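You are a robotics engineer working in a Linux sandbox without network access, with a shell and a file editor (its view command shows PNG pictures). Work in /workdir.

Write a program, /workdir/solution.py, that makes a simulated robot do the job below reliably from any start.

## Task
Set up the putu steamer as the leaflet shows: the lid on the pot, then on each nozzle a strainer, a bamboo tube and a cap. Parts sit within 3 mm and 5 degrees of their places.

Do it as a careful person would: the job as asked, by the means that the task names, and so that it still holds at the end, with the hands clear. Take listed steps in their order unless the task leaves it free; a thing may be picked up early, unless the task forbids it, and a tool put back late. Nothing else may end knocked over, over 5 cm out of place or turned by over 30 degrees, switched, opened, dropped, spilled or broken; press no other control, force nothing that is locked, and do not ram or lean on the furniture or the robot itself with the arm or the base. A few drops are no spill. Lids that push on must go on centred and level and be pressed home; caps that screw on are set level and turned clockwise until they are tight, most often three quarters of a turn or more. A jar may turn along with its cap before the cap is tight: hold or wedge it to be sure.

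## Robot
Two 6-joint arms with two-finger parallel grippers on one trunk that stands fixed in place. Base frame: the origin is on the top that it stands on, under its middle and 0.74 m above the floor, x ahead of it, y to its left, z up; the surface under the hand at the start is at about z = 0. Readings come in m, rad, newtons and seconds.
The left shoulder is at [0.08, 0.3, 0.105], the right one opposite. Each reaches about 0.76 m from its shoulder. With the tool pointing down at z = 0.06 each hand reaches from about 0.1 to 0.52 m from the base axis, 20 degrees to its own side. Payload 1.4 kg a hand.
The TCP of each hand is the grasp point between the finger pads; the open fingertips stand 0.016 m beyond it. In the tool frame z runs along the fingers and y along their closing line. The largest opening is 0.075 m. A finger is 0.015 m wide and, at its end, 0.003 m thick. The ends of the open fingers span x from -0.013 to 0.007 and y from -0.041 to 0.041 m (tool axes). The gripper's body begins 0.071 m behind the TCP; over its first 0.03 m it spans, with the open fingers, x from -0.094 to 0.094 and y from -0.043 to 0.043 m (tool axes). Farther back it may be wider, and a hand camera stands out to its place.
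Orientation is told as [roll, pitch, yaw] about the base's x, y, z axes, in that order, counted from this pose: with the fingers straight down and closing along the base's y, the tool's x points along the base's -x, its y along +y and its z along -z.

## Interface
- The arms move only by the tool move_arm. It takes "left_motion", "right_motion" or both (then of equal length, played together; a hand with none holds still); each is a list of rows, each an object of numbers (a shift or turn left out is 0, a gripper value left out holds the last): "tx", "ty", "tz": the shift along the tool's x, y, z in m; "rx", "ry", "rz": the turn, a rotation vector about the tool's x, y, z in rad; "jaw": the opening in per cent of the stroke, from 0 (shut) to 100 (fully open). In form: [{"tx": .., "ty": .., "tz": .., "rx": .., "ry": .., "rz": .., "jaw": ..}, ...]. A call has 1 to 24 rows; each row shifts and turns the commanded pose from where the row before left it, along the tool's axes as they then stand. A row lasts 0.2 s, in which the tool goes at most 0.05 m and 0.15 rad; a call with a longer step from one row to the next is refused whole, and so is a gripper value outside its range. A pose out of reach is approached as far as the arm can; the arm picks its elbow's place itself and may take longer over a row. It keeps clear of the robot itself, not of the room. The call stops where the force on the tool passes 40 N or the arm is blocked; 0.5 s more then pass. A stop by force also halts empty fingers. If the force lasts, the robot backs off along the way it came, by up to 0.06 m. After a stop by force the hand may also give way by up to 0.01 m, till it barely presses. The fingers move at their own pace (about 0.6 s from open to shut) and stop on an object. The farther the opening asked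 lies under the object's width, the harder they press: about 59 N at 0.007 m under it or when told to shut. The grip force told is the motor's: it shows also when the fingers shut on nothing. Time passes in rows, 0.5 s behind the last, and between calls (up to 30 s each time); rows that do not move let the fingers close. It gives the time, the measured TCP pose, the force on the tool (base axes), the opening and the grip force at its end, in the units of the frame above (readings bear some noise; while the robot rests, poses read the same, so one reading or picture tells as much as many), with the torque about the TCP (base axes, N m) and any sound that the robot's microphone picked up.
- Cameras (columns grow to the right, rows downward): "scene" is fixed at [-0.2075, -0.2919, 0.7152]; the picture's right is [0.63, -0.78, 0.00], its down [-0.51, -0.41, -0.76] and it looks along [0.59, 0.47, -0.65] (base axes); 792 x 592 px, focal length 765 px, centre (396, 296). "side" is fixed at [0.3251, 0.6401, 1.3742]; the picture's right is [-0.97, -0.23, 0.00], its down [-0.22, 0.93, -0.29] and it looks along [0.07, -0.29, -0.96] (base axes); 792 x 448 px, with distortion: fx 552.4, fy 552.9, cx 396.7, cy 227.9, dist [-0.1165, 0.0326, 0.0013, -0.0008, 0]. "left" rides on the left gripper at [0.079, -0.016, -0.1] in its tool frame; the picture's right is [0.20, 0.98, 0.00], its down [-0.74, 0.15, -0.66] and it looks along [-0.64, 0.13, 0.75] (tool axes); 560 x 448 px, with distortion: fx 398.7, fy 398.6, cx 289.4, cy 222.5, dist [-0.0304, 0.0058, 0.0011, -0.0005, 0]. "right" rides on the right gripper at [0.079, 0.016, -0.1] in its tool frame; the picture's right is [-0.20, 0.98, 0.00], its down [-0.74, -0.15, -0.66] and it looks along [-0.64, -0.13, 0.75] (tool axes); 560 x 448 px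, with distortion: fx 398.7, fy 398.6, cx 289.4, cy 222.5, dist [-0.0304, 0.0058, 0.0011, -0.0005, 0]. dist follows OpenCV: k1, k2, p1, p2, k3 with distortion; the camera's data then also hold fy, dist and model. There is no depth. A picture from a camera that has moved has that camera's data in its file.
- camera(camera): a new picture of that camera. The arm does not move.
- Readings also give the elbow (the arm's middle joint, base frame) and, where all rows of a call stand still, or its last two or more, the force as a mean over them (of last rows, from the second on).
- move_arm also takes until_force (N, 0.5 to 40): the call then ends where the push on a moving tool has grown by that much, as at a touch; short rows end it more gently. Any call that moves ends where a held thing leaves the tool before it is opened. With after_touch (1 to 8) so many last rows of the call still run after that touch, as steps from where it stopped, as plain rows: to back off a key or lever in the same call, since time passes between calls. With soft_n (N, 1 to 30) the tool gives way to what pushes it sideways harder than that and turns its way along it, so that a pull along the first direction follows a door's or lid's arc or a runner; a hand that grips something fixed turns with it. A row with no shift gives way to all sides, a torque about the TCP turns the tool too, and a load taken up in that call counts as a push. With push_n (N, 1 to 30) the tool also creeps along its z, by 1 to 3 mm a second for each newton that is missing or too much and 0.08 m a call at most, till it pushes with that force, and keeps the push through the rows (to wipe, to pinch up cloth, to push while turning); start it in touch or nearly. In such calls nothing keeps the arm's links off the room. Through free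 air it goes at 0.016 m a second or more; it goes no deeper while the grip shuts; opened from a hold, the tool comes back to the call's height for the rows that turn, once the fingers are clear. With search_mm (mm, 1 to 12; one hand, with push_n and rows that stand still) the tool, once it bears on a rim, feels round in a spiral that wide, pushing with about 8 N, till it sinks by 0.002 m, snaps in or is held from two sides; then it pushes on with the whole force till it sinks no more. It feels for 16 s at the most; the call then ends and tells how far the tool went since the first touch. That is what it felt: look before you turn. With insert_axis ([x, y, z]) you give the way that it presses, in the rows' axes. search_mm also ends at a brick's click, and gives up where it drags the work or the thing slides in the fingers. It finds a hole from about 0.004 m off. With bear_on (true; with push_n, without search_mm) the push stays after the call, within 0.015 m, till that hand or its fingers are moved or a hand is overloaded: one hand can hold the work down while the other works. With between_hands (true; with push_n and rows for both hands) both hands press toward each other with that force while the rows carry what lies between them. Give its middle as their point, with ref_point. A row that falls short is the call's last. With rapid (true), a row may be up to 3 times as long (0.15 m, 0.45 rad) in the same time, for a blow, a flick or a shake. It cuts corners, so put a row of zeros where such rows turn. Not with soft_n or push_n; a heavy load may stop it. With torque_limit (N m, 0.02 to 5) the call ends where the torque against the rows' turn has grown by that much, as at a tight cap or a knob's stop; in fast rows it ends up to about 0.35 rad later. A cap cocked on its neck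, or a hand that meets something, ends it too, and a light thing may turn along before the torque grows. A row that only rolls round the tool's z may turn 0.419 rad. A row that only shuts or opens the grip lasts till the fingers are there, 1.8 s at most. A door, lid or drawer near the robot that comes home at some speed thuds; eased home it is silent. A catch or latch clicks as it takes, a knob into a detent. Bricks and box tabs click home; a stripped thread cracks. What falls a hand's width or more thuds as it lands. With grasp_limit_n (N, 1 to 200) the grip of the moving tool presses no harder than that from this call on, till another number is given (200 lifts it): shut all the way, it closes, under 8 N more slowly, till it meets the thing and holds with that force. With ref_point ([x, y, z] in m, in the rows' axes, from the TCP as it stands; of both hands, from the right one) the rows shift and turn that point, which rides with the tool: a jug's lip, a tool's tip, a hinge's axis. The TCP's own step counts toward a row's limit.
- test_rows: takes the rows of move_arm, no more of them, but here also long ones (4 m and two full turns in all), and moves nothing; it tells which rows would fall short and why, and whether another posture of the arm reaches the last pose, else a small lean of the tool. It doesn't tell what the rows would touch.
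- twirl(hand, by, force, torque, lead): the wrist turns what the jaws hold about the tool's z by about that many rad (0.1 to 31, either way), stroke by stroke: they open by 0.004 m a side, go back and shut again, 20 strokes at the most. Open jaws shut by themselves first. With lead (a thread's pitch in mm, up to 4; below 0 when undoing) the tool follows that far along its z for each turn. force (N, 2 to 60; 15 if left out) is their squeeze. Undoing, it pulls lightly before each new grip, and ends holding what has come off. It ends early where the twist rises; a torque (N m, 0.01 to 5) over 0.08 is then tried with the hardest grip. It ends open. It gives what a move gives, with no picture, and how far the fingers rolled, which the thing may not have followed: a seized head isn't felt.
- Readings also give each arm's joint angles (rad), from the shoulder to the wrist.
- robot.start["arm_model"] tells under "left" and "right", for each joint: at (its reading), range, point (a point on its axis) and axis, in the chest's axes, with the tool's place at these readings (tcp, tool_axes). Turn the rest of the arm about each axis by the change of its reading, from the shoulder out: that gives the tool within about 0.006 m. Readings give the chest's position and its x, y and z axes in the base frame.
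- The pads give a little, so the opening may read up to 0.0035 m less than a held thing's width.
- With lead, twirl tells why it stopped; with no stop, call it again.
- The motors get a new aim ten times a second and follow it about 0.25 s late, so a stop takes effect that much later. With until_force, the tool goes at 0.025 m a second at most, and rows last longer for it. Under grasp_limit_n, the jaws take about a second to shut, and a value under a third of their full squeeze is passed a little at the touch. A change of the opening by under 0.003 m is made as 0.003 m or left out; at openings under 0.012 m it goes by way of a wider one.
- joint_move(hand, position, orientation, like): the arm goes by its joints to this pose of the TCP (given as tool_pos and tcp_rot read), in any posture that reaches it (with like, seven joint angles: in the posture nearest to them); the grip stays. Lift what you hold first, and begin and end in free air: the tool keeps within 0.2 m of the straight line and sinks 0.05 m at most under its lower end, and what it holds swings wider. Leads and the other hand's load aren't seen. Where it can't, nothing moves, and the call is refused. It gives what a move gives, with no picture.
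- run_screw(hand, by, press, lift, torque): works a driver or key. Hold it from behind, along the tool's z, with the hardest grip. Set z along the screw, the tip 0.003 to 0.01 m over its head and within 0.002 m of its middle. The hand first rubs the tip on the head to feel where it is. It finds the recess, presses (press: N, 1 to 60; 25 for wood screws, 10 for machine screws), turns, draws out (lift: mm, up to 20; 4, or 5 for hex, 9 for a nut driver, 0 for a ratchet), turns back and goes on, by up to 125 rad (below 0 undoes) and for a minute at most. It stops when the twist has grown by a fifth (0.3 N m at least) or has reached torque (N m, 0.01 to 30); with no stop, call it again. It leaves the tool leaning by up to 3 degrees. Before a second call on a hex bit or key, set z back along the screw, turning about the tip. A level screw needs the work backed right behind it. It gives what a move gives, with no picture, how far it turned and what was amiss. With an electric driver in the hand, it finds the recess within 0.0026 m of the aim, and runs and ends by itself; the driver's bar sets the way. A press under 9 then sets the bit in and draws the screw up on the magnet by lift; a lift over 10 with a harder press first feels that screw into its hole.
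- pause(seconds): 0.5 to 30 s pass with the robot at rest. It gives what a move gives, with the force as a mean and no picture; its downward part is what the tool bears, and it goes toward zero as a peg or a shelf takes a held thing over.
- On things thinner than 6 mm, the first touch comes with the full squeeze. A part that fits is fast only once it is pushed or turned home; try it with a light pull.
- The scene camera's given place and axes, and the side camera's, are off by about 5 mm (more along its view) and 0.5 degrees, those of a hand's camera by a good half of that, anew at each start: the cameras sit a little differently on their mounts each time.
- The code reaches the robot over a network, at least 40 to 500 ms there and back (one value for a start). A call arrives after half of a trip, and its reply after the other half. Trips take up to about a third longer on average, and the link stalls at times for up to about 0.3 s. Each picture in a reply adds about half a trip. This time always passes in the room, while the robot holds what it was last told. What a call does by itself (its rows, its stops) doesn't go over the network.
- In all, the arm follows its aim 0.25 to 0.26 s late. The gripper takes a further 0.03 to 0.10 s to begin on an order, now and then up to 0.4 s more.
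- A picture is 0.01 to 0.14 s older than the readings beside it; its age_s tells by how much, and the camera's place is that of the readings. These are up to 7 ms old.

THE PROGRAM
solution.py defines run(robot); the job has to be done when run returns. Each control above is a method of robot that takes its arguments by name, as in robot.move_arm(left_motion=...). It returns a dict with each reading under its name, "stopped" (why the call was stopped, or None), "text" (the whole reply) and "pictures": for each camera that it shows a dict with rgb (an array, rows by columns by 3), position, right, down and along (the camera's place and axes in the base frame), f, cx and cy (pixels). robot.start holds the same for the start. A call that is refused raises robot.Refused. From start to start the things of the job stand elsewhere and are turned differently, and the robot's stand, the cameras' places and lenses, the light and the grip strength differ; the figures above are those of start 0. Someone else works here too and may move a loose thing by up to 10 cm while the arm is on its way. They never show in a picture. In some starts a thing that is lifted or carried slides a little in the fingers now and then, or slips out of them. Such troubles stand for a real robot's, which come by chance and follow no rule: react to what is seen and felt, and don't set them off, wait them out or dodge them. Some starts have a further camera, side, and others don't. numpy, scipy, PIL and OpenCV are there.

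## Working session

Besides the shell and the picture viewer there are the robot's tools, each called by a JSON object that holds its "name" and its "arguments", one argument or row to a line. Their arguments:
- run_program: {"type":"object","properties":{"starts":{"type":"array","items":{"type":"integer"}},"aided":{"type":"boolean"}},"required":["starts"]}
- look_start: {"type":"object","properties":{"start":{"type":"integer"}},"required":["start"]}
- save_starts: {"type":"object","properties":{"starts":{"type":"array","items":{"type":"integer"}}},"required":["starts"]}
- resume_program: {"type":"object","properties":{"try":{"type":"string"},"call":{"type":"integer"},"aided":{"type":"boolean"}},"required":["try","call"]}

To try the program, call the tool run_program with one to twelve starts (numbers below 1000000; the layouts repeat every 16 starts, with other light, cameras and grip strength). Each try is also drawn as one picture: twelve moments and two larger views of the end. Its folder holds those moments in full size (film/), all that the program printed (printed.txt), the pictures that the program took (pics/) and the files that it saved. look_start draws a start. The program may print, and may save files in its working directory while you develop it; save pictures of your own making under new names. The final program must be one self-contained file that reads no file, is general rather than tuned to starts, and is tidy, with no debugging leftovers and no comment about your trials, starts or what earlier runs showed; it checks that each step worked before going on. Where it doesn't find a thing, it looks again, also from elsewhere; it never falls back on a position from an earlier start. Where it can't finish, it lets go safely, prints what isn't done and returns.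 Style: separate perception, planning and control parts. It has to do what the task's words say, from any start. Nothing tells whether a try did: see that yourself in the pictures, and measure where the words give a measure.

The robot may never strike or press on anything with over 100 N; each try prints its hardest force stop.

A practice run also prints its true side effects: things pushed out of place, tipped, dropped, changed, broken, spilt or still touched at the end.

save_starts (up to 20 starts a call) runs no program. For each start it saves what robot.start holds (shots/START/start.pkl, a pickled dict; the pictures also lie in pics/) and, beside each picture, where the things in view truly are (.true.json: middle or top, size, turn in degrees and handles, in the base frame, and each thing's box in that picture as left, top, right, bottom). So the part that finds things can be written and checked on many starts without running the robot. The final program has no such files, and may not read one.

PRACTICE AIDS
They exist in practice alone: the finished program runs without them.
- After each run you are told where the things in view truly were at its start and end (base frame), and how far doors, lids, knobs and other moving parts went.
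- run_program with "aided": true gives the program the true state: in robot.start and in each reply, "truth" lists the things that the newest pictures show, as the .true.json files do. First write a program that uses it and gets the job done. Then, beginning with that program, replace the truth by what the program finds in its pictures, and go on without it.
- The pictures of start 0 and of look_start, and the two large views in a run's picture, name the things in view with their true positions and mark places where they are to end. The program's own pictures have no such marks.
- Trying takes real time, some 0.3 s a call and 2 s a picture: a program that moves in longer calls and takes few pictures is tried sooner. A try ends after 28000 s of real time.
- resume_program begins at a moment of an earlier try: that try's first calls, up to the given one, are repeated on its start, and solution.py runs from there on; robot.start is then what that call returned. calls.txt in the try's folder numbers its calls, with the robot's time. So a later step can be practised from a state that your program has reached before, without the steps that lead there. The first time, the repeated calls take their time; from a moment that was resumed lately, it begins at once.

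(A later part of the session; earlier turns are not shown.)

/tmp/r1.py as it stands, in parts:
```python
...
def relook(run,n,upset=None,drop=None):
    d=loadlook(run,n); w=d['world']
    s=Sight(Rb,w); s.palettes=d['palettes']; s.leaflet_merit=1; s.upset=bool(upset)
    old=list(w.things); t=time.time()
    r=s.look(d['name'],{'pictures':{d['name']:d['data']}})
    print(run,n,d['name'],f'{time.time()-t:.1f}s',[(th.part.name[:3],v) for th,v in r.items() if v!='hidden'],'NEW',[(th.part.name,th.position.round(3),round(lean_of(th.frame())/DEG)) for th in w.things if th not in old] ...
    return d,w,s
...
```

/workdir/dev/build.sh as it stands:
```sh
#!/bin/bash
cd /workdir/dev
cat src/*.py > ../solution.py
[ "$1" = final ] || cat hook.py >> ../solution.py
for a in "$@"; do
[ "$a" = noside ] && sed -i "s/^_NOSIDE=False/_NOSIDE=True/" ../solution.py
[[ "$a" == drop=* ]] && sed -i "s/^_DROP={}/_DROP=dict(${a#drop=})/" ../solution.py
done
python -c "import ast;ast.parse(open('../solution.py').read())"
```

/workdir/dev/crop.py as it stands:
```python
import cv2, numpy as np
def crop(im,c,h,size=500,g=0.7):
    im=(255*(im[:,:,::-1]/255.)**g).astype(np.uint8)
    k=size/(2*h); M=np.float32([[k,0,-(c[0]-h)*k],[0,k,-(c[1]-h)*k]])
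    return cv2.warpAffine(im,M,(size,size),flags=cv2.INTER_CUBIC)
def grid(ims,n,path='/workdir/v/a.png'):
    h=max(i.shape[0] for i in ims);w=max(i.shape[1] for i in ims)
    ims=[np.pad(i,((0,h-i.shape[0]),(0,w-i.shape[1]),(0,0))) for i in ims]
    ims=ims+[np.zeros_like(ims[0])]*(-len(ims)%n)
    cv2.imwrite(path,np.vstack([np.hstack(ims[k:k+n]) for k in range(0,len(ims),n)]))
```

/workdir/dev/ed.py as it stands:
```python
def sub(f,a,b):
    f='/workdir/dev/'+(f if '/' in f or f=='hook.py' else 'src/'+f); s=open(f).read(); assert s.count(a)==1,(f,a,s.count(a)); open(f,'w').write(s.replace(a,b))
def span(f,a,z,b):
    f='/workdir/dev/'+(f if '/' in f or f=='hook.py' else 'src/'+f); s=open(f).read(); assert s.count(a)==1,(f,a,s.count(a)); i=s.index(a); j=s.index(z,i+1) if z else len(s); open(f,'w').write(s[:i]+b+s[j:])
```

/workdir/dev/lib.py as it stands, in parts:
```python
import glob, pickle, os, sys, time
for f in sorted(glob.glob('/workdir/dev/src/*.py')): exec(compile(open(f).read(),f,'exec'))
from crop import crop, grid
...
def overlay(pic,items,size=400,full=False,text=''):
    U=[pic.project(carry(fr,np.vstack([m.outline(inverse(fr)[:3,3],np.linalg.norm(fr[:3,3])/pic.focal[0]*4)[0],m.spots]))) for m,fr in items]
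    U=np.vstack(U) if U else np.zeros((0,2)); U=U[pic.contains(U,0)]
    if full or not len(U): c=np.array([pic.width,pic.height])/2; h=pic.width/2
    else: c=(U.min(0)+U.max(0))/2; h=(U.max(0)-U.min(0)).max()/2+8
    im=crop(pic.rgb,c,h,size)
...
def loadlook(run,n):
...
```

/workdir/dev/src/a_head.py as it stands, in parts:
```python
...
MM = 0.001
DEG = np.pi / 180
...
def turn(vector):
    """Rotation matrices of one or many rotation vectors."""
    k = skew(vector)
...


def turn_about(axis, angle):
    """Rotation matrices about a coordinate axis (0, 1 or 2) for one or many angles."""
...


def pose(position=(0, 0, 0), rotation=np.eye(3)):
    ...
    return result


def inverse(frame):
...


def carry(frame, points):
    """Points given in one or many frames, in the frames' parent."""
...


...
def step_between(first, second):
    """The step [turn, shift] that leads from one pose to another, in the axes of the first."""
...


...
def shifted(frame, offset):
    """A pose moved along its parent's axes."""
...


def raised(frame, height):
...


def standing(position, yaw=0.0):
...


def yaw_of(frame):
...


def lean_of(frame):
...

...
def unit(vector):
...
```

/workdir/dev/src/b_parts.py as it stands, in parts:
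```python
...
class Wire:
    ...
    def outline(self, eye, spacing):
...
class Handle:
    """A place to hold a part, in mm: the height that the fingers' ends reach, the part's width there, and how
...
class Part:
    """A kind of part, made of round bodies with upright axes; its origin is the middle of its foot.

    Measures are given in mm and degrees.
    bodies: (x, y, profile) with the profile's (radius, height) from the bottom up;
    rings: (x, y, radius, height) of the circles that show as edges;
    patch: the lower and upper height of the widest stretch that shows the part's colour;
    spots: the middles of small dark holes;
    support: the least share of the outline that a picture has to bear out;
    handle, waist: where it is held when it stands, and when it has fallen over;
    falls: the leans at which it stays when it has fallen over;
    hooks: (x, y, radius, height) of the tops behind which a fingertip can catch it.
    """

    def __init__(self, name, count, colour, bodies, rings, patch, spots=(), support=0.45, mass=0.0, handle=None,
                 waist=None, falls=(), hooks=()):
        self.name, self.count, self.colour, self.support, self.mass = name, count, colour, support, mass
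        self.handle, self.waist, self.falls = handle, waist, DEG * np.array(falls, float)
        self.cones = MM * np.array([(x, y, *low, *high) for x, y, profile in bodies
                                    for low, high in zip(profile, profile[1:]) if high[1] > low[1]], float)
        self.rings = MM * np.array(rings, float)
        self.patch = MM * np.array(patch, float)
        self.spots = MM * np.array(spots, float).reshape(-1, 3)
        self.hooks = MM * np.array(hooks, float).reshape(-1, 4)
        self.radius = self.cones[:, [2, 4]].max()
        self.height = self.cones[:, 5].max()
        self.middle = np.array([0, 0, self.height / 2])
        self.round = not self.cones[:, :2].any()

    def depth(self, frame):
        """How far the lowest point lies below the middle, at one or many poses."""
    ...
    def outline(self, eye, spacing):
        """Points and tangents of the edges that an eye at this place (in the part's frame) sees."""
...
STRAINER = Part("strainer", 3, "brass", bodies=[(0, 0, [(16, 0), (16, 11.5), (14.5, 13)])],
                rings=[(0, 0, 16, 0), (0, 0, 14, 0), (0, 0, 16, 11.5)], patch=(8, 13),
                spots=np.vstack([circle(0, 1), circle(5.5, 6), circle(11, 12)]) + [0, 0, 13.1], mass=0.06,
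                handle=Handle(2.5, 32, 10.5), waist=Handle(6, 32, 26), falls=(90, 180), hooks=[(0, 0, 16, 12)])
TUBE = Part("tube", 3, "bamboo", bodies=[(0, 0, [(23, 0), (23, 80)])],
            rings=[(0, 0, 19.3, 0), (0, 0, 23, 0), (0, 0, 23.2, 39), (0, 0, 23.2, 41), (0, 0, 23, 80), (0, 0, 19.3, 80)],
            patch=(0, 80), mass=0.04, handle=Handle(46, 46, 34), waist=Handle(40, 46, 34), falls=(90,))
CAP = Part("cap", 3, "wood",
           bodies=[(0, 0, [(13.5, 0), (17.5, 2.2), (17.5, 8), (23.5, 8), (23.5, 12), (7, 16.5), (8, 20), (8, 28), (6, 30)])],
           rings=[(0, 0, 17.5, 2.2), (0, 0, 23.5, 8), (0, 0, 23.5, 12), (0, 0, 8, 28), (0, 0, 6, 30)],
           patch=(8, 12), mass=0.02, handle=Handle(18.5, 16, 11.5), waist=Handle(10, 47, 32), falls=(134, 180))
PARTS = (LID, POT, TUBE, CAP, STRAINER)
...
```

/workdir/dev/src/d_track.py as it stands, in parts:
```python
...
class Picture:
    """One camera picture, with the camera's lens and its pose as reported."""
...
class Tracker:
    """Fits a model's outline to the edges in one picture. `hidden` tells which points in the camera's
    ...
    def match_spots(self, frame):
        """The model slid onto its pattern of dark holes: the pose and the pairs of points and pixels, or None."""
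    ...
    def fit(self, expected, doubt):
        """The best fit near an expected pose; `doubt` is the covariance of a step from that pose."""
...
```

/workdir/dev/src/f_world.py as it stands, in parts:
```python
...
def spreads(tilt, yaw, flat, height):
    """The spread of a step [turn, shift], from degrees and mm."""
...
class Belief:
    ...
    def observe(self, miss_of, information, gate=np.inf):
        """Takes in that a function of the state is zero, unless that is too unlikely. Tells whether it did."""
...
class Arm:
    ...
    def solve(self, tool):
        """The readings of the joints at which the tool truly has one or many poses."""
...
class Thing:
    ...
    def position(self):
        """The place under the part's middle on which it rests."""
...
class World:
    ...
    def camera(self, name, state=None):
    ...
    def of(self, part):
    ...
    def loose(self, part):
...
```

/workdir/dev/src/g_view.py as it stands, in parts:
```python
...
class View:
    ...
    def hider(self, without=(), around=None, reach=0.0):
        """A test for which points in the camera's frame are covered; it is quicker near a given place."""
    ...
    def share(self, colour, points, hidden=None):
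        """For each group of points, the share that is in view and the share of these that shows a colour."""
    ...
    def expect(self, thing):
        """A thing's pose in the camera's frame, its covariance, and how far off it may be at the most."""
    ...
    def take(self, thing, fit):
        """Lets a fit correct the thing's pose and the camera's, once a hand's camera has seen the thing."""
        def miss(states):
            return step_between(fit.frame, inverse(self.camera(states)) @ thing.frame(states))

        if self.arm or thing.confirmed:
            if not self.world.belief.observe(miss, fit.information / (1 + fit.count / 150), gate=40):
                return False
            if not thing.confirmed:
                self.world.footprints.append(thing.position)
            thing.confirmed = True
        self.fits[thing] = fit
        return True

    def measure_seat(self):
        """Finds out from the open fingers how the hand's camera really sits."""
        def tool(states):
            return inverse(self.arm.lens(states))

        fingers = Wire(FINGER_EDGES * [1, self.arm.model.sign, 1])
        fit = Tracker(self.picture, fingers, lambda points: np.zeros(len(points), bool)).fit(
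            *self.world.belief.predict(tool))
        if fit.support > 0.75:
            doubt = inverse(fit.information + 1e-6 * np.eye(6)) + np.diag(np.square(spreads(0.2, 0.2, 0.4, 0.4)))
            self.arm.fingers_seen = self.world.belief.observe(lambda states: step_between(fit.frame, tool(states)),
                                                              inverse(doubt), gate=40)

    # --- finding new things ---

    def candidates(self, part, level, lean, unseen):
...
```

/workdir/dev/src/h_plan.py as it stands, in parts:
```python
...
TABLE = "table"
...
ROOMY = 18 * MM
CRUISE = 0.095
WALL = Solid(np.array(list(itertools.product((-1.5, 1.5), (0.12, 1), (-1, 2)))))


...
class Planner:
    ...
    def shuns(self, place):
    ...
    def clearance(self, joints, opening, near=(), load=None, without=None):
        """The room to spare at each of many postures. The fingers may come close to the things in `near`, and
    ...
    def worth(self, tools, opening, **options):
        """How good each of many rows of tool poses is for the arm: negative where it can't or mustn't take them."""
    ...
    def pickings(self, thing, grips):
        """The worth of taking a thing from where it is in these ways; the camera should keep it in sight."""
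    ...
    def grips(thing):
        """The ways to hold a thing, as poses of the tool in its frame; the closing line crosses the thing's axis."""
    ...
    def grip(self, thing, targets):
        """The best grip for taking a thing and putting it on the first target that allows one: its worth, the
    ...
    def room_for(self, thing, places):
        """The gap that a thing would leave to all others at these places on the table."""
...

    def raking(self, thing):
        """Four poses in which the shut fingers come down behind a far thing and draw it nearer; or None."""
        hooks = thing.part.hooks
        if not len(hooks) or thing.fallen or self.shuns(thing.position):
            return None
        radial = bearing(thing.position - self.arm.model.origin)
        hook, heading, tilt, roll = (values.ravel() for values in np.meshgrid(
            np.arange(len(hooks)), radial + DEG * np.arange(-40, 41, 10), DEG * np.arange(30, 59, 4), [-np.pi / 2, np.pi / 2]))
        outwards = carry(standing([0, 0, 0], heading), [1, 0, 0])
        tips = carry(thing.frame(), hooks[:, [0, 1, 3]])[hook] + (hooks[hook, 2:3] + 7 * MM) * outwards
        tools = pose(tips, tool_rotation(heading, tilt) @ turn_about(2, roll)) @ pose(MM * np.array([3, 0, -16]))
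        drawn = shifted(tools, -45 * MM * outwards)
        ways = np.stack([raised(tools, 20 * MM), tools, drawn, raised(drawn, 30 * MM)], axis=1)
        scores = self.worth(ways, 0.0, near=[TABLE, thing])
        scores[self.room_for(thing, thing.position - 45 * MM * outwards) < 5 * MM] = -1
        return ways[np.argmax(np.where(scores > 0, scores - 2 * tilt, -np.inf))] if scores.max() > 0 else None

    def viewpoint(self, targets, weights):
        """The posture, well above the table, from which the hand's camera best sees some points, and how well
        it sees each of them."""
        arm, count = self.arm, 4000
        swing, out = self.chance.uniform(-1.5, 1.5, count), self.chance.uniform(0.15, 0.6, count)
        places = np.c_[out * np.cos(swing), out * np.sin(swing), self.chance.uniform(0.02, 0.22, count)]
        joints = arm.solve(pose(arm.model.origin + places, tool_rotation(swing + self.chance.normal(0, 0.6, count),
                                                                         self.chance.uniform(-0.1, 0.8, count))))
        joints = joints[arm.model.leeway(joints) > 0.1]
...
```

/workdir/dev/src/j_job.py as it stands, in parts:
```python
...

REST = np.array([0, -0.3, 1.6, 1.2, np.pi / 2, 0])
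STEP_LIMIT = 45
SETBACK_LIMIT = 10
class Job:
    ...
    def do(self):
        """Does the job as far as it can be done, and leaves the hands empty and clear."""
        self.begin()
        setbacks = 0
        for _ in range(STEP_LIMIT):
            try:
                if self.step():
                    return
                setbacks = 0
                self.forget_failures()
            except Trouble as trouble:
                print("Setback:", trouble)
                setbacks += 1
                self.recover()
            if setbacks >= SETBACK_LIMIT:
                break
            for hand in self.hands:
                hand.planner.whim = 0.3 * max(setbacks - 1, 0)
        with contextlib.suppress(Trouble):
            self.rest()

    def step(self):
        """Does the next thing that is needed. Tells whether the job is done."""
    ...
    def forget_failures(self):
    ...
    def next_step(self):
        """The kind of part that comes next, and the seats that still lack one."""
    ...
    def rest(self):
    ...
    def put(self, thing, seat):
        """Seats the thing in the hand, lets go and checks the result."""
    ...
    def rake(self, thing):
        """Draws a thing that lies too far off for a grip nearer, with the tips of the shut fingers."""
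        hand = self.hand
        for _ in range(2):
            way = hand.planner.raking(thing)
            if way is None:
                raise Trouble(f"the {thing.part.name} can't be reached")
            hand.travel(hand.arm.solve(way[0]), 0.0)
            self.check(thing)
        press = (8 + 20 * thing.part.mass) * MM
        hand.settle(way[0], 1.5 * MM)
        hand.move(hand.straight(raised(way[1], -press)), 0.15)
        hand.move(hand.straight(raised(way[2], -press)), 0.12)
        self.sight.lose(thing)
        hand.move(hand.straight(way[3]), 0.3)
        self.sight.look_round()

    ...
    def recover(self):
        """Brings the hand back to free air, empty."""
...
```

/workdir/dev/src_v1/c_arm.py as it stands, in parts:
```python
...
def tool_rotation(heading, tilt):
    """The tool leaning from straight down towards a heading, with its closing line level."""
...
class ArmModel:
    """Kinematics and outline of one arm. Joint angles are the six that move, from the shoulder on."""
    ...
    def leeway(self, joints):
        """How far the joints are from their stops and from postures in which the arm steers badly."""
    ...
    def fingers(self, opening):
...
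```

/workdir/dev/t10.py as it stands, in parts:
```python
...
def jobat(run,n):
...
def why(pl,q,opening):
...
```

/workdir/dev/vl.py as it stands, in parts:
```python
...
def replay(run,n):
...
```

View /workdir/v/a.png

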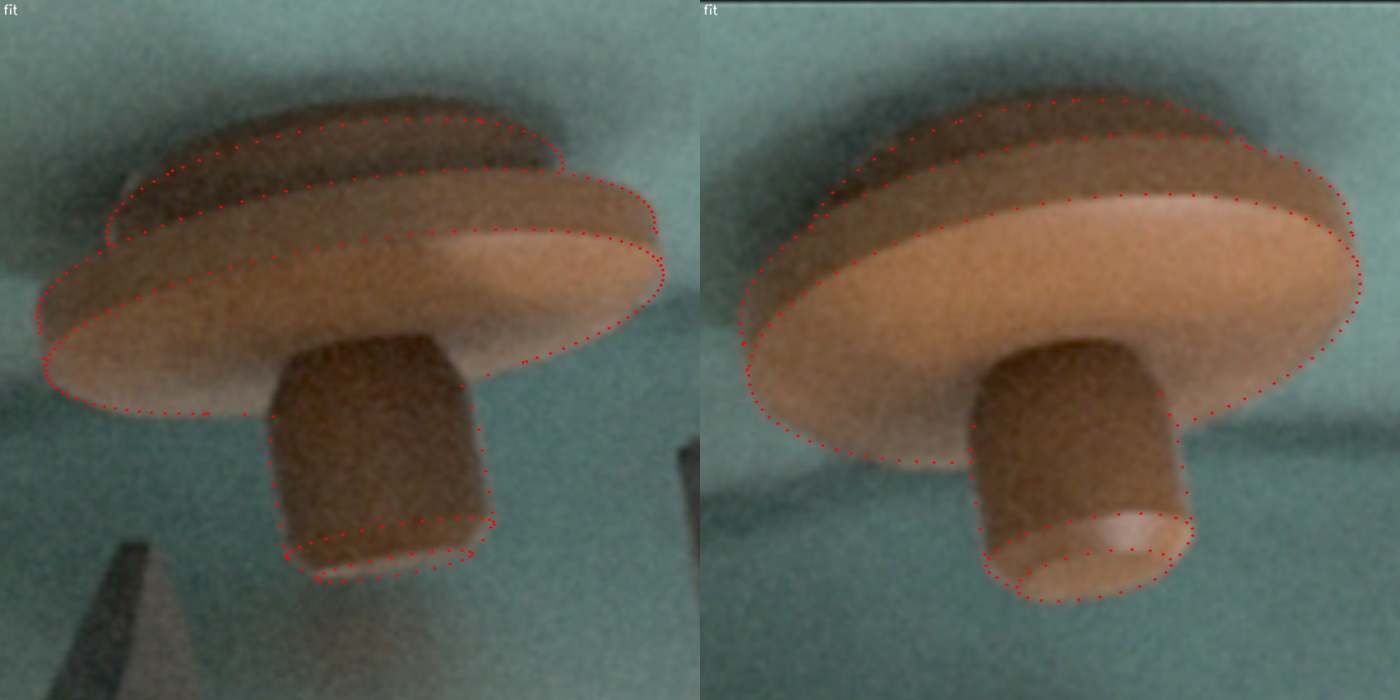

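```bash
cd /workdir/dev; cat > /tmp/r2.py <<'E'
import sys,re; sys.path.insert(0,'/workdir/dev')
from lib import *
from vl import replay
def mk(foot,rings):
    return Part("cap", 3, "wood",bodies=[(0, 0, foot+[(23.5, 8), (23.5, 12), (6, 16), (8, 20), (8, 28), (6, 30)])],rings=rings+[(0, 0, 23.5, 8), (0, 0, 23.5, 12), (0, 0, 8, 28), (0, 0, 6, 30)],patch=(8, 12))
alts={'none':mk([(13,0),(13,8)],[])}
for r0,r1,z in ((14.5,17.5,3),(15,17.5,3),(15.5,17.5,3),(16,17.5,3),(15,17.5,2),(15.5,17.5,2),(16,17.5,2),(15,17,2),(15.5,17,3)):
    alts[(r0,r1,z)]=mk([(r0,0),(r1,z),(r1,8)],[(0,0,r0,0)])
for r0,r1,z in ((15,17.5,2),(15,17.5,2.5),(15,17,2)): alts[(r0,r1,z,'2')]=mk([(r0,0),(r1,z),(r1,8)],[(0,0,r0,0),(0,0,r1,z)])
res={k:[] for k in alts}
for run,ns in (('013.18',[166,167,168,173,174,175]),('011.5',[103,104,112,131]),('013.18',range(156,163))):
    for n in ns:
        d,w,v=replay(run,n)
        if not v.arm: continue
        th=min(w.of(CAP),key=lambda t:np.linalg.norm(t.position-v.camera()[:3,3]))
        e,db,sc=v.expect(th); h=v.hider([th])
        for k,p in alts.items():
            f=Tracker(v.picture,p,h).fit(e,db); res[k].append((f.support*f.count,f.support,np.linalg.norm(step_between(e,f.frame)[:2])/DEG))
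for k,r in res.items(): r=np.array(r); print(k,r[:6].mean(0),r[6:].mean(0))
E
python /tmp/r2.py
```

```text
none [159.1617   0.7097   1.2461] [142.4547   0.6191   0.6161]
(14.5, 17.5, 3) [160.1726   0.6636   1.1493] [152.2185   0.5932   0.5192]
(15, 17.5, 3) [165.6144   0.6761   1.055 ] [160.9      0.6209   0.3418]
(15.5, 17.5, 3) [172.1815   0.6953   1.1732] [165.4989   0.6341   0.2827]
(16, 17.5, 3) [172.4272   0.6938   1.3258] [163.9895   0.6193   0.3197]
(15, 17.5, 2) [164.967    0.6835   1.0884] [158.054    0.6223   0.3114]
(15.5, 17.5, 2) [171.7237   0.7021   1.1989] [163.6016   0.6297   0.2837]
(16, 17.5, 2) [172.3864   0.6978   1.3305] [159.9911   0.6062   0.5185]
(15, 17, 2) [165.6846   0.6817   1.0679] [161.8689   0.6244   0.3424]
(15.5, 17, 3) [171.7701   0.6929   1.1834] [166.1047   0.6322   0.3054]
(15, 17.5, 2, '2') [174.2743   0.6576   1.0787] [172.4527   0.5956   0.3434]
(15, 17.5, 2.5, '2') [169.0901   0.64     1.0064] [169.7471   0.5758   0.3185]
(15, 17, 2, '2') [170.2548   0.645    1.0013] [183.6836   0.6219   0.3398]
```

```bash
cd /workdir/dev; grep -nE "^(take|put|lay|release|TROUBLE|INJ|relay|set_down)|tub\*" ../runs/013_start18/log.txt | sed -n '22,62p' | cut -c1-150
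```

```text
211:put tube[0.310 0.020 0.019] seat0 (cpu 52)
213:TROUBLE stopped in row 8 (left hand): the held thing left the tool; the commanded pose is now the measured one
229:take tube[0.408 -0.023 0.000] (cpu 60)
240:  #86 left c184 0.3s tub*:0.70[0 -6 1] cap:HIDDEN0.95
241:put tube[0.408 -0.023 0.022] seat0 (cpu 61)
242:INJECTED DROP tube
244:TROUBLE the held thing left the tool (test)
260:take tube[0.230 0.062 0.000] (cpu 69)
270:  #96 left c208 0.4s tub*:0.70[-1 -5 -0] tub:0.65[0 -6 -0]t90 cap:0.78[-0 -5 -0]
271:put tube[0.229 0.062 0.023] seat1 (cpu 70)
274:  #97 left c211 0.3s tub*:0.67[1 -6 -0]t1 str:0.83s14[-1 -5 0]
277:  #98 left c213 0.3s lid:HIDDEN0.82 tub*:0.66[1 -6 -0] str:0.80s19[-1 -5 0]
280:  #99 left c215 0.5s lid:HIDDEN0.80 tub*:0.64[1 -6 0]t1 str:0.88s16[-1 -5 0]
282:release tube[0.440 0.248 0.078] seat1 (cpu 71)
290:take tube[0.336 -0.018 -0.000] (cpu 73)
301:  #105 left c231 0.4s tub*:0.74[-1 -6 -0]t90 cap:0.70[-1 -6 -0]
302:lay tube[0.336 -0.018 0.019] spot[0.26 -0.10 0.00]L168 (cpu 74)
307:  #106 left c236 0.3s tub*:0.67[-2 -5 -0]t168
319:take tube[0.269 -0.086 0.000] (cpu 78)
330:  #114 left c257 0.3s tub*:0.72[-1 -5 1]t179 cap:0.77[-1 -6 -0]
331:put tube[0.270 -0.085 0.018] seat0 (cpu 79)
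334:  #115 left c260 0.3s lid:HIDDEN0.78 tub*:0.68[0 -5 -0]t179
338:  #116 left c263 0.4s lid:HIDDEN0.85 tub*:0.64[-0 -5 0]t180
341:  #117 left c265 0.4s lid:0.75[-1 -5 -0] tub:0.93[0 -5 -0]t90 tub*:0.65[0 -5 1]t179
343:release tube[0.439 0.142 0.078] seat0 (cpu 81)
359:take tube[0.427 0.051 -0.000] (cpu 86)
371:  #126 right c289 0.4s tub*:0.82[-4 -7 0]t89 tub:HIDDEN0.92
372:lay tube[0.426 0.050 0.016] spot[0.32 0.03 0.00]L180 (cpu 87)
377:  #127 right c294 0.3s tub*:0.90[-5 -3 2]t1 cap:HIDDEN0.86
388:take tube[0.323 0.029 0.000] (cpu 93)
399:  #135 right c314 0.3s lid:0.69[-3 -6 -0] tub:1.00[-3 -6 0]t180 tub*:0.85[-4 -6 0] cap:0.76[-4 -5 -0] str:0.60[-2 -5 0]
400:put tube[0.323 0.028 0.019] seat2 (cpu 94)
403:  #136 right c317 0.4s lid:HIDDEN0.66 tub:0.75[-3 -6 0] tub*:0.87[-3 -6 0]t1
410:  #137 right c323 0.3s tub:0.64x31[-3 -6 0] tub*:0.87[-2 -5 0]
417:  #138 right c329 0.3s tub:0.76[-3 -6 0] tub*:0.85[-3 -5 0]
421:  #139 right c332 0.4s lid:HIDDEN0.72 tub:0.74[-3 -6 0] tub*:0.86[-3 -5 1]
428:  #140 right c338 0.3s lid:HIDDEN0.73 tub:0.61x25[-3 -6 0] tub*:0.86[-2 -5 0]
431:  #141 right c340 0.3s lid:HIDDEN0.67 tub:0.85[-3 -6 0] tub*:0.88[-3 -5 1]
433:release tube[0.344 0.194 0.078] seat2 (cpu 97)
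441:take cap[0.453 -0.143 -0.000] (cpu 99)
452:put cap[0.450 -0.145 0.020] seat0 (cpu 100)
```

```bash
cd /workdir/dev; cat > /tmp/r6.py <<'E'
import sys; sys.path.insert(0,'/workdir/dev')
from lib import *
from vl import replay
ims=[]
for n in (96,114,105,98,116,126):
    d=loadlook('013.18',n); ims.append(overlay(Picture(d['data']),[],520,full=True,text=str(n)))
grid(ims,3)
E
python /tmp/r6.py
```

```text
(no output)
```

View /workdir/v/a.png

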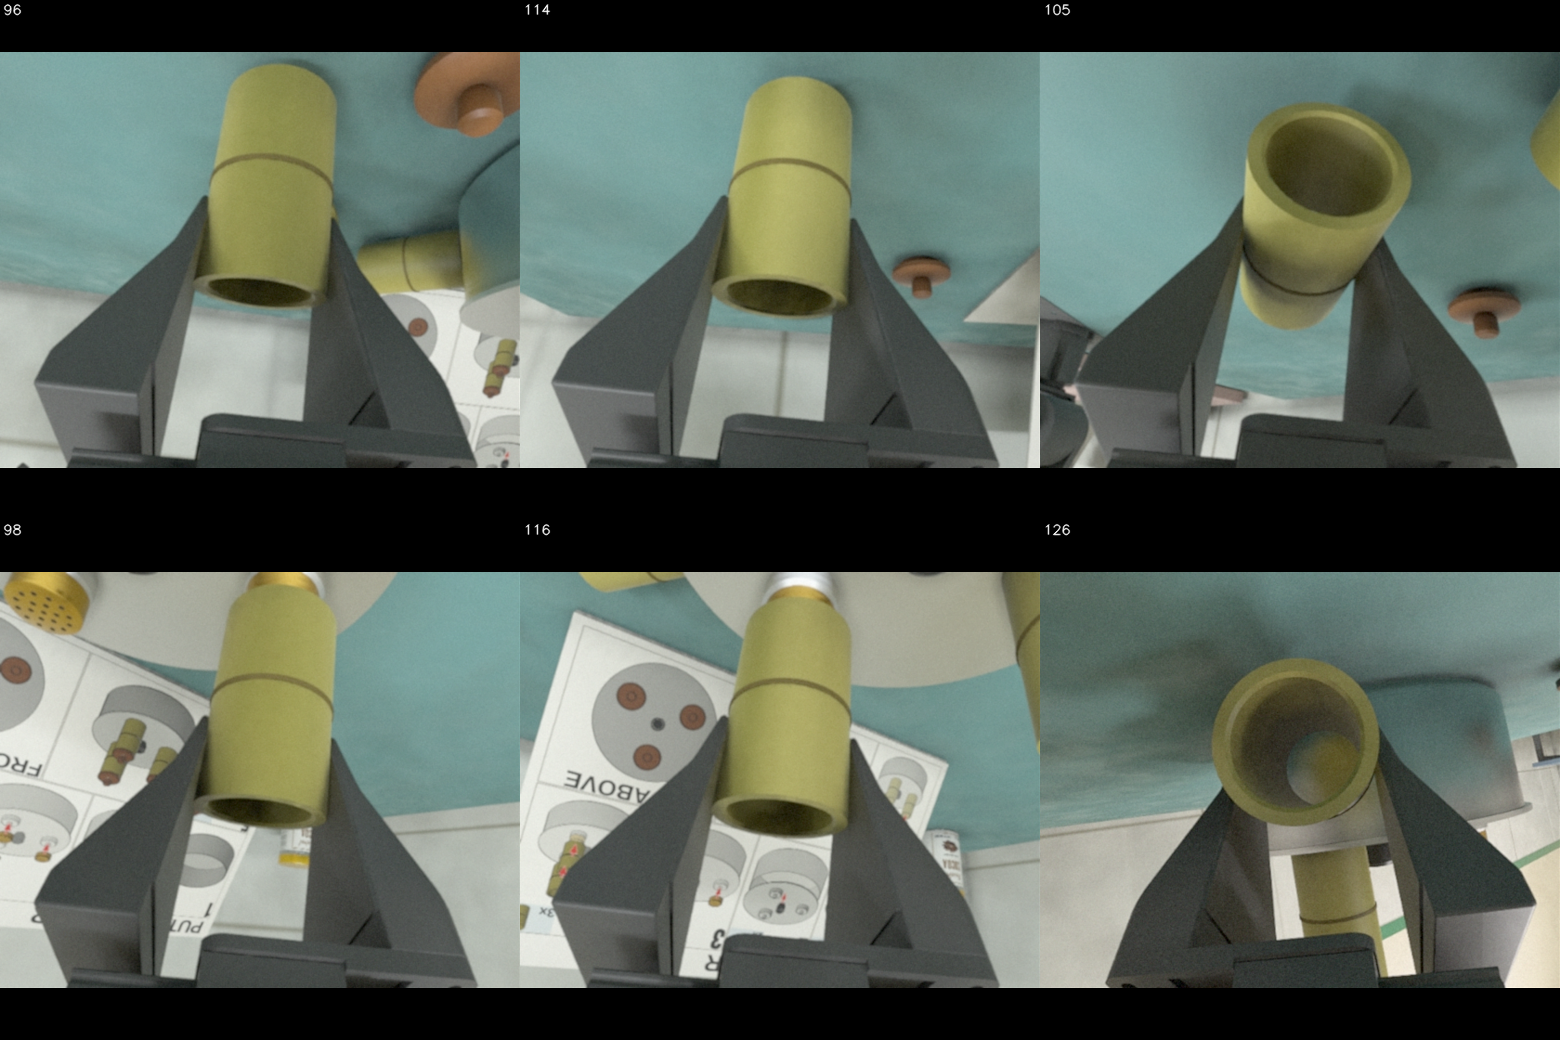

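```bash
cd /workdir/dev; python - <<'E'
from ed import *
sub('b_parts.py',"[(13.5, 0), (17.5, 2.2), (17.5, 8), (23.5, 8), (23.5, 12), (7, 16.5), (8, 20), (8, 28), (6, 30)])],","[(15.5, 0), (17.5, 2.5), (17.5, 8), (23.5, 8), (23.5, 12), (6, 16), (8, 20), (8, 28), (6, 30)])],")
sub('b_parts.py',"rings=[(0, 0, 17.5, 2.2), (0, 0, 23.5, 8)","rings=[(0, 0, 15.5, 0), (0, 0, 23.5, 8)")
sub('b_parts.py',"(0, 0, 16, 0), (0, 0, 14, 0), (0, 0, 16, 11.5)","(0, 0, 16, 0), (0, 0, 6.9, 0), (0, 0, 16, 11.5)")
sub('b_parts.py',"waist=Handle(10, 47, 32), falls=(134, 180))","waist=Handle(10, 47, 32), falls=(134, 180),\n           hooks=[(0, 0, 23.5, 12)])")
sub('b_parts.py',"waist=Handle(40, 46, 34), falls=(90,))","waist=Handle(40, 46, 34), falls=(90,),\n            hooks=[(0, 0, 23, 16)])")
sub('b_parts.py',"falls=(90, 180), hooks","falls=(90,), hooks")
sub('b_parts.py',"    falls: the leans at which it stays when it has fallen over;\n    hooks: (x, y, radius, height) of the tops behind which a fingertip can catch it.","    falls: the leans, each with an outline of its own, at which it stays when it has fallen over;\n    hooks: (x, y, radius, height) of the rims at which a fingertip can move it along.")
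sub('b_parts.py',"""        self.round = not self.cones[:, :2].any()
""","""        self.round = not self.cones[:, :2].any()
        self.overturn = pose(2 * self.middle, turn_about(0, np.pi))
""")
span('g_view.py',"        if self.arm or thing.confirmed:\n","    def measure_seat",'''        if self.arm or thing.confirmed:
            information = fit.information / (1 + fit.count / 150)
            if not any(self.world.belief.observe(miss, trust * information, gate=40) for trust in (1, 0.15)):
                return False
            if not thing.confirmed:
                self.world.footprints.append(thing.position)
            thing.confirmed = True
        if self.arm and not thing.seat and self.other_side_up(thing, fit):
            thing.put(thing.frame() @ thing.part.overturn, spreads(0.5, 0.01, 1, 0.5), thing.carrier)
        self.fits[thing] = fit
        return True

    def other_side_up(self, thing, fit):
        """Whether a clear view of a thing's upper face belies what was taken for its top, the face with the holes."""
        part, lean = thing.part, lean_of(thing.frame())
        if not len(part.spots) or abs(np.sin(lean)) > 0.3:
            return False
        frame = fit.frame @ part.overturn if thing.fallen else fit.frame
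        face, hidden = carry(frame, part.spots), self.hider([thing])
        clear = (part.radius * self.picture.focal[0] / face[0, 2] > 23 and self.share(part.colour, face, hidden)[0] > 0.8
                 and unit(inverse(frame)[:3, 3] - part.spots[0])[2] > 0.45)
        return clear and thing.fallen == bool(Tracker(self.picture, part, hidden).match_spots(frame))

''')
span('h_plan.py',"    def raking(self, thing):","    def viewpoint(",'''    def handiness(self, thing, places):
        """How well a thing could be taken at some places: with room around it, and not too far from an arm."""
        reach = np.min([np.linalg.norm((places - arm.model.origin)[..., :2], axis=-1)
                        for arm in self.world.arms.values()], axis=0)
        return np.minimum(self.room_for(thing, places), 0.06) - np.maximum(np.abs(reach - 0.35) - 0.2, 0)

    def raking(self, thing):
        """Four poses in which the shut fingers come down beside a thing and move it to a handier place; or None."""
        hooks, frame = thing.part.hooks, thing.frame()
        if abs(np.sin(lean_of(frame))) > 0.3 or self.shuns(thing.position):
            return None
        hook, heading, tilt, roll = (values.ravel() for values in np.meshgrid(
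            np.arange(len(hooks)), DEG * np.arange(0, 360, 10), DEG * np.arange(-58, 59, 4), [-np.pi / 2, np.pi / 2]))
        behind = carry(standing([0, 0, 0], heading), [1, 0, 0])
        rims = carry(standing(thing.position, yaw_of(frame)), hooks[:, [0, 1, 3]])
        tips = rims[hook] + (hooks[hook, 2:3] + 7 * MM) * behind
        tools = pose(tips, tool_rotation(heading, tilt) @ turn_about(2, roll)) @ pose(MM * np.array([3, 0, -16]))
        drawn = shifted(tools, -RAKE * behind)
        gains = (self.handiness(thing, thing.position - RAKE * behind) - self.handiness(thing, thing.position)) / RAKE
        useful = (gains > 0.3) & (self.room_for(thing, thing.position - RAKE * behind) > 5 * MM)
        ways = np.stack([raised(tools, 20 * MM), tools, drawn, raised(drawn, 30 * MM)], axis=1)[useful]
        scores = self.worth(ways, 0.0, near=[TABLE, thing])
        if scores.max(initial=-1) < 0:
            return None
        return ways[np.argmax(np.where(scores > 0, scores + (gains - 2 * np.abs(tilt))[useful], -np.inf))]

''')
sub('h_plan.py',"CRUISE = 0.095\n","CRUISE = 0.095\nRAKE = 45 * MM\n")
sub('j_job.py',"REST = np.array([0, -0.3, 1.6, 1.2, np.pi / 2, 0])","REST = np.array([0, -0.55, 1.8, 1.4, np.pi / 2, 0])")
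span('j_job.py',"        setbacks = 0\n        for _ in range(STEP_LIMIT)","        with contextlib.suppress(Trouble):\n            self.rest()",'''        setbacks, most = 0, 0
        for _ in range(STEP_LIMIT):
            try:
                if self.step():
                    return
            except Trouble as trouble:
                print("Setback:", trouble)
                setbacks += 1
                self.recover()
            placed = sum(bool(thing.seat) for thing in self.world.things)
            if placed > most:
                setbacks, most = 0, placed
                self.forget_failures()
            if setbacks >= SETBACK_LIMIT:
                break
            for hand in self.hands:
                hand.planner.whim = 0.3 * max(setbacks - 1, 0)
''')
sub('j_job.py','''"""Draws a thing that lies too far off for a grip nearer, with the tips of the shut fingers."""''','''"""Moves a thing that no grip reaches a little way, with the tips of the shut fingers."""''')
E
python t9.py 1 10; cat > /tmp/r4.py <<'E'
import sys; sys.path.insert(0,'/workdir/dev')
from t10 import *
sys.path.insert(0,'/tmp'); from r1 import relook
m=ArmModel('left'); print(m.tool(REST)[:3,3],m.leeway(REST),m.outline(REST,.075)[0][:,0].min())
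for n in (43,44,45,37):
    d,w,s=relook('013.20',n,True); print([(th.position.round(2),round(lean_of(th.frame())/DEG)) for th in w.of(STRAINER)])
relook('013.18',167)
j=jobat('013.18',255); p,seats=j.next_step(); th=j.world.loose(p)[0]; print(th.position)
for a in j.world.arms.values(): a.joints=REST.copy()
for h in j.hands:
    t=time.time(); way=h.planner.raking(th); print(time.time()-t,None if way is None else (way[1][:3,3],way[2][:3,3]-way[1][:3,3],way[1][:3,2]))
    print(h.planner.grip(th,seats),(h.planner.pickings(th,h.planner.grips(th))>0).sum())
E
python /tmp/r4.py
```

```text
1 RAKEllid[ 0.729 -0.06 ] tilt50 lee0.35 rlidt55 rstrt40 lstrt35 RAKElstr[0.758 0.181] tilt54 lee0.32 lstrt50 ltubt25 ltubt25 ltubt25 lcapt30 lcapt30 lcapt25 19.2s
10 llidt55 lstrt25 lstrt35 lstrt15 ltubt30 ltubt35 ltubt25 lcapt35 lcapt35 rcapt35 14.6s
[0.2302 0.3    0.2316] 0.13600000000000012 -0.0579894284376683
013.20 43 left 0.3s [('str', 'seen')] NEW [] DEL []
[(array([ 0.53,  0.16, -0.  ]), 0), (array([0.45, 0.1 , 0.  ]), 0), (array([0.51, 0.54, 0.  ]), 180)]
013.20 44 left 0.2s [('str', 'seen')] NEW [] DEL []
[(array([ 0.53,  0.16, -0.  ]), 0), (array([0.45, 0.1 , 0.  ]), 0), (array([0.51, 0.54, 0.  ]), 180)]
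013.20 45 left 0.3s [('str', 'seen')] NEW [] DEL []
[(array([ 0.53,  0.16, -0.  ]), 0), (array([0.45, 0.1 , 0.  ]), 0), (array([0.51, 0.54, 0.03]), 180)]
013.20 37 left 0.3s [('str', 'seen')] NEW [] DEL []
[(array([ 0.53,  0.16, -0.  ]), 0), (array([0.45, 0.1 , 0.  ]), 0), (array([0.43, 0.47, 0.02]), 1)]
013.18 167 right 0.3s [('tub', 'seen'), ('cap', 'seen')] NEW [] DEL []
[ 0.5308  0.1519 -0.    ]
0.7072398662567139 None
None 0
0.1768040657043457 None
None 0
```

```bash
cd /workdir/dev; python - <<'E'
from ed import *
span('h_plan.py',"        hook, heading, tilt, roll = (values.ravel()","    def viewpoint(",'''        count = 30000
        way, heading, roll = self.chance.uniform(-np.pi, np.pi, (3, count))
        hooks, tilt = self.chance.choice(hooks, count), 58 * DEG * np.sqrt(self.chance.random(count))
        rotations = tool_rotation(heading, tilt) @ turn_about(2, roll)
        ahead = carry(standing([0, 0, 0], way), [1, 0, 0])
        edgewise = np.abs((rotations[:, :, 0] * ahead).sum(axis=1, keepdims=True))
        rims = carry(standing(thing.position, yaw_of(frame)), hooks[:, [0, 1, 3]])
        tips = rims - (hooks[:, 2:3] + 7 * MM + 8 * MM * edgewise) * ahead
        tools = pose(tips, rotations) @ pose(MM * np.array([3, 0, -16]))
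        goals, drawn = thing.position + RAKE * ahead, shifted(tools, RAKE * ahead)
        gains = (self.handiness(thing, goals) - self.handiness(thing, thing.position)) / RAKE
        useful = (gains > 0.3) & (self.room_for(thing, goals) > 5 * MM)
        ways = np.stack([raised(tools, 20 * MM), tools, drawn, raised(drawn, 30 * MM)], axis=1)[useful]
        scores = self.worth(ways, 0.0, near=[TABLE, thing])
        if scores.max(initial=-1) < 0:
            return None
        return ways[np.argmax(np.where(scores > 0, scores + (gains - 2 * tilt - 3 * edgewise[:, 0])[useful], -np.inf))]

''')
E
python t9.py 1; python /tmp/r4.py | tail -5
```

```text
1 RAKEllid[ 0.729 -0.06 ] tilt55 lee0.36 rlidt55 rstrt40 lstrt35 RAKElstr[0.758 0.181] tilt56 lee0.36 lstrt50 ltubt25 ltubt25 ltubt25 lcapt30 lcapt30 lcapt25 23.1s
[ 0.5308  0.1519 -0.    ]
11.062158346176147 None
None 0
3.2587246894836426 None
None 0
```

```bash
cd /workdir/dev; cat > /tmp/r7.py <<'E'
import sys; sys.path.insert(0,'/workdir/dev')
from t10 import *
j=jobat('013.18',255); p,seats=j.next_step(); th=j.world.loose(p)[0]
for a in j.world.arms.values(): a.joints=REST.copy()
for h in j.hands:
    pl=h.planner
    def worth(ways,op,**o):
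        q=h.arm.solve(ways); ok=h.arm.model.leeway(q).min(axis=1)>.03; print(len(ways),ok.sum()); q=q[ok][:1500]
        r=pl.clearance(q.reshape(-1,6),0.,**o).reshape(len(q),-1)
        for i in np.argsort(-r.min(1))[:4]: print((r[i]*1e3).round(1),ways[ok][i,1,:3,2].round(2),why(pl,q[i,r[i].argmin()],0.))
        return np.full(len(ways),-1.)
    pl.worth=worth; pl.raking(th)
E
python /tmp/r7.py
```

```text
13678 3603
[-5.1 -7.6 -9.1  0.8] [ 0.22  0.12 -0.97] [(-41, 'NoneType', 63), (-9, 'lid', 42), (-7, 'cap', 4)]
[ -3.8 -10.5  -9.3  -7.3] [ 0.27  0.62 -0.73] [(-41, 'NoneType', 63), (-11, 'lid', 46), (-6, 'pot', 46)]
[ -7.8 -11.8  -9.5 -13.3] [ 0.06 -0.78 -0.63] [(-41, 'NoneType', 63), (-13, 'lid', 48), (-9, 'pot', 48)]
[-13.3 -13.4  -7.    3.8] [ 0.14  0.03 -0.99] [(-41, 'NoneType', 63), (-13, 'lid', 19), (-13, 'tube', 48)]
13678 894
[-1.1 -1.2 -6.3 -2.5] [ 0.35  0.72 -0.6 ] [(-40, 'NoneType', 63), (-6, 'cap', 26), (-4, 'pot', 62)]
[ 3.4  3.4 -6.8 20.4] [ 0.23  0.78 -0.58] [(-40, 'NoneType', 63), (-7, 'cap', 3), (11, 'lid', 48)]
[-0.2 -2.  -7.1  4.1] [ 0.33  0.66 -0.68] [(-40, 'NoneType', 63), (-7, 'cap', 7), (2, 'lid', 48)]
[-6.9 -6.9 -7.5 -0.4] [ 0.25  0.73 -0.63] [(-40, 'NoneType', 63), (-7, 'cap', 7), (-2, 'lid', 48)]
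```

```bash
cd /workdir/dev; python - <<'E'
from ed import *
span('h_plan.py',"        count = 30000\n","    def viewpoint(",'''        hook, heading, tilt, sway, roll = (values.ravel() for values in np.meshgrid(
            np.arange(len(hooks)), DEG * np.arange(0, 360, 10), DEG * np.arange(-54, 55, 6),
            DEG * np.arange(-50, 51, 25), [-np.pi / 2, np.pi / 2]))
        behind = carry(standing([0, 0, 0], heading), [1, 0, 0])
        rotations = turn(sway[:, None] * behind) @ tool_rotation(heading, tilt) @ turn_about(2, roll)
        rims = carry(standing(thing.position, yaw_of(frame)), hooks[:, [0, 1, 3]])
        tools = pose(rims[hook] + (hooks[hook, 2:3] + 7 * MM) * behind, rotations) @ pose(MM * np.array([3, 0, -16]))
        goals, drawn = thing.position - RAKE * behind, shifted(tools, -RAKE * behind)
        gains = (self.handiness(thing, goals) - self.handiness(thing, thing.position)) / RAKE
        useful = (gains > 0.3) & (self.room_for(thing, goals) > 5 * MM) & (rotations[:, 2, 2] < -0.55)
        ways = np.stack([raised(tools, 20 * MM), tools, drawn, raised(drawn, 30 * MM)], axis=1)[useful]
        scores = np.minimum(self.worth(ways[:, :2], 0.0, near=[TABLE, thing]),
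                            self.worth(ways[:, 2:], 0.0, near=[TABLE], without=thing))
        if scores.max(initial=-1) < 0:
            return None
        merits = scores + (gains - 2 * np.abs(tilt) - 2 * np.abs(sway))[useful]
        return ways[np.argmax(np.where(scores > 0, merits, -np.inf))]

''')
E
python t9.py 1; python /tmp/r4.py | tail -4
```

```text
1 RAKEllid[ 0.729 -0.06 ] tilt54 lee0.50 rlidt55 rstrt40 lstrt35 RAKElstr[0.758 0.181] tilt54 lee0.32 lstrt50 ltubt25 ltubt25 ltubt25 lcapt30 lcapt30 lcapt25 19.3s
1.7779123783111572 None
None 0
0.6025846004486084 None
None 0
```

```bash
cd /workdir/dev; python - <<'E'
from ed import *
sub('h_plan.py',"DEG * np.arange(-50, 51, 25), [-np.pi / 2, np.pi / 2]))","DEG * np.arange(-50, 51, 25), DEG * np.arange(0, 360, 90)))")
sub('h_plan.py',"(gains - 2 * np.abs(tilt) - 2 * np.abs(sway))[useful]","(gains - 2 * np.abs(tilt) - 2 * np.abs(sway) - 2 * np.abs(np.cos(roll)))[useful]")
sub('h_plan.py',"""        tools = pose(rims[hook] + (hooks[hook, 2:3] + 7 * MM) * behind, rotations) @ pose(MM * np.array([3, 0, -16]))
""","""        gaps = hooks[hook, 2] + 7 * MM + 8 * MM * np.abs((rotations[:, :, 0] * behind).sum(axis=1))
        tools = pose(rims[hook] + gaps[:, None] * behind, rotations) @ pose(MM * np.array([3, 0, -16]))
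""")
E
python t9.py 1; python /tmp/r4.py | tail -4; ./build.sh drop=strainer=1,tube=0,cap=1; rm -rf ../runs/00[2-9]_* ../runs/013_start20/pics
```

```text
1 RAKEllid[ 0.729 -0.06 ] tilt54 lee0.50 rlidt55 rstrt40 lstrt35 RAKElstr[0.758 0.181] tilt54 lee0.32 lstrt50 ltubt25 ltubt25 ltubt25 lcapt30 lcapt30 lcapt25 22.2s
3.574808359146118 None
None 0
1.1325464248657227 None
None 0
```

```bash
cd /workdir/dev; python - <<'E'
from ed import *
sub('h_plan.py',"DEG * np.arange(-50, 51, 25), DEG * np.arange(0, 360, 90)))","DEG * np.arange(-50, 51, 25), [-np.pi / 2, np.pi / 2]))")
sub('h_plan.py',"(gains - 2 * np.abs(tilt) - 2 * np.abs(sway) - 2 * np.abs(np.cos(roll)))[useful]","(gains - 2 * np.abs(tilt) - 2 * np.abs(sway))[useful]")
sub('h_plan.py',"""        gaps = hooks[hook, 2] + 7 * MM + 8 * MM * np.abs((rotations[:, :, 0] * behind).sum(axis=1))
        tools = pose(rims[hook] + gaps[:, None] * behind, rotations) @ pose(MM * np.array([3, 0, -16]))
""","""        tools = pose(rims[hook] + (hooks[hook, 2:3] + 7 * MM) * behind, rotations) @ pose(MM * np.array([3, 0, -16]))
""")
E
./build.sh drop=strainer=1,tube=0,cap=1; cp -r src src_v2
```

```text
(no output)
```

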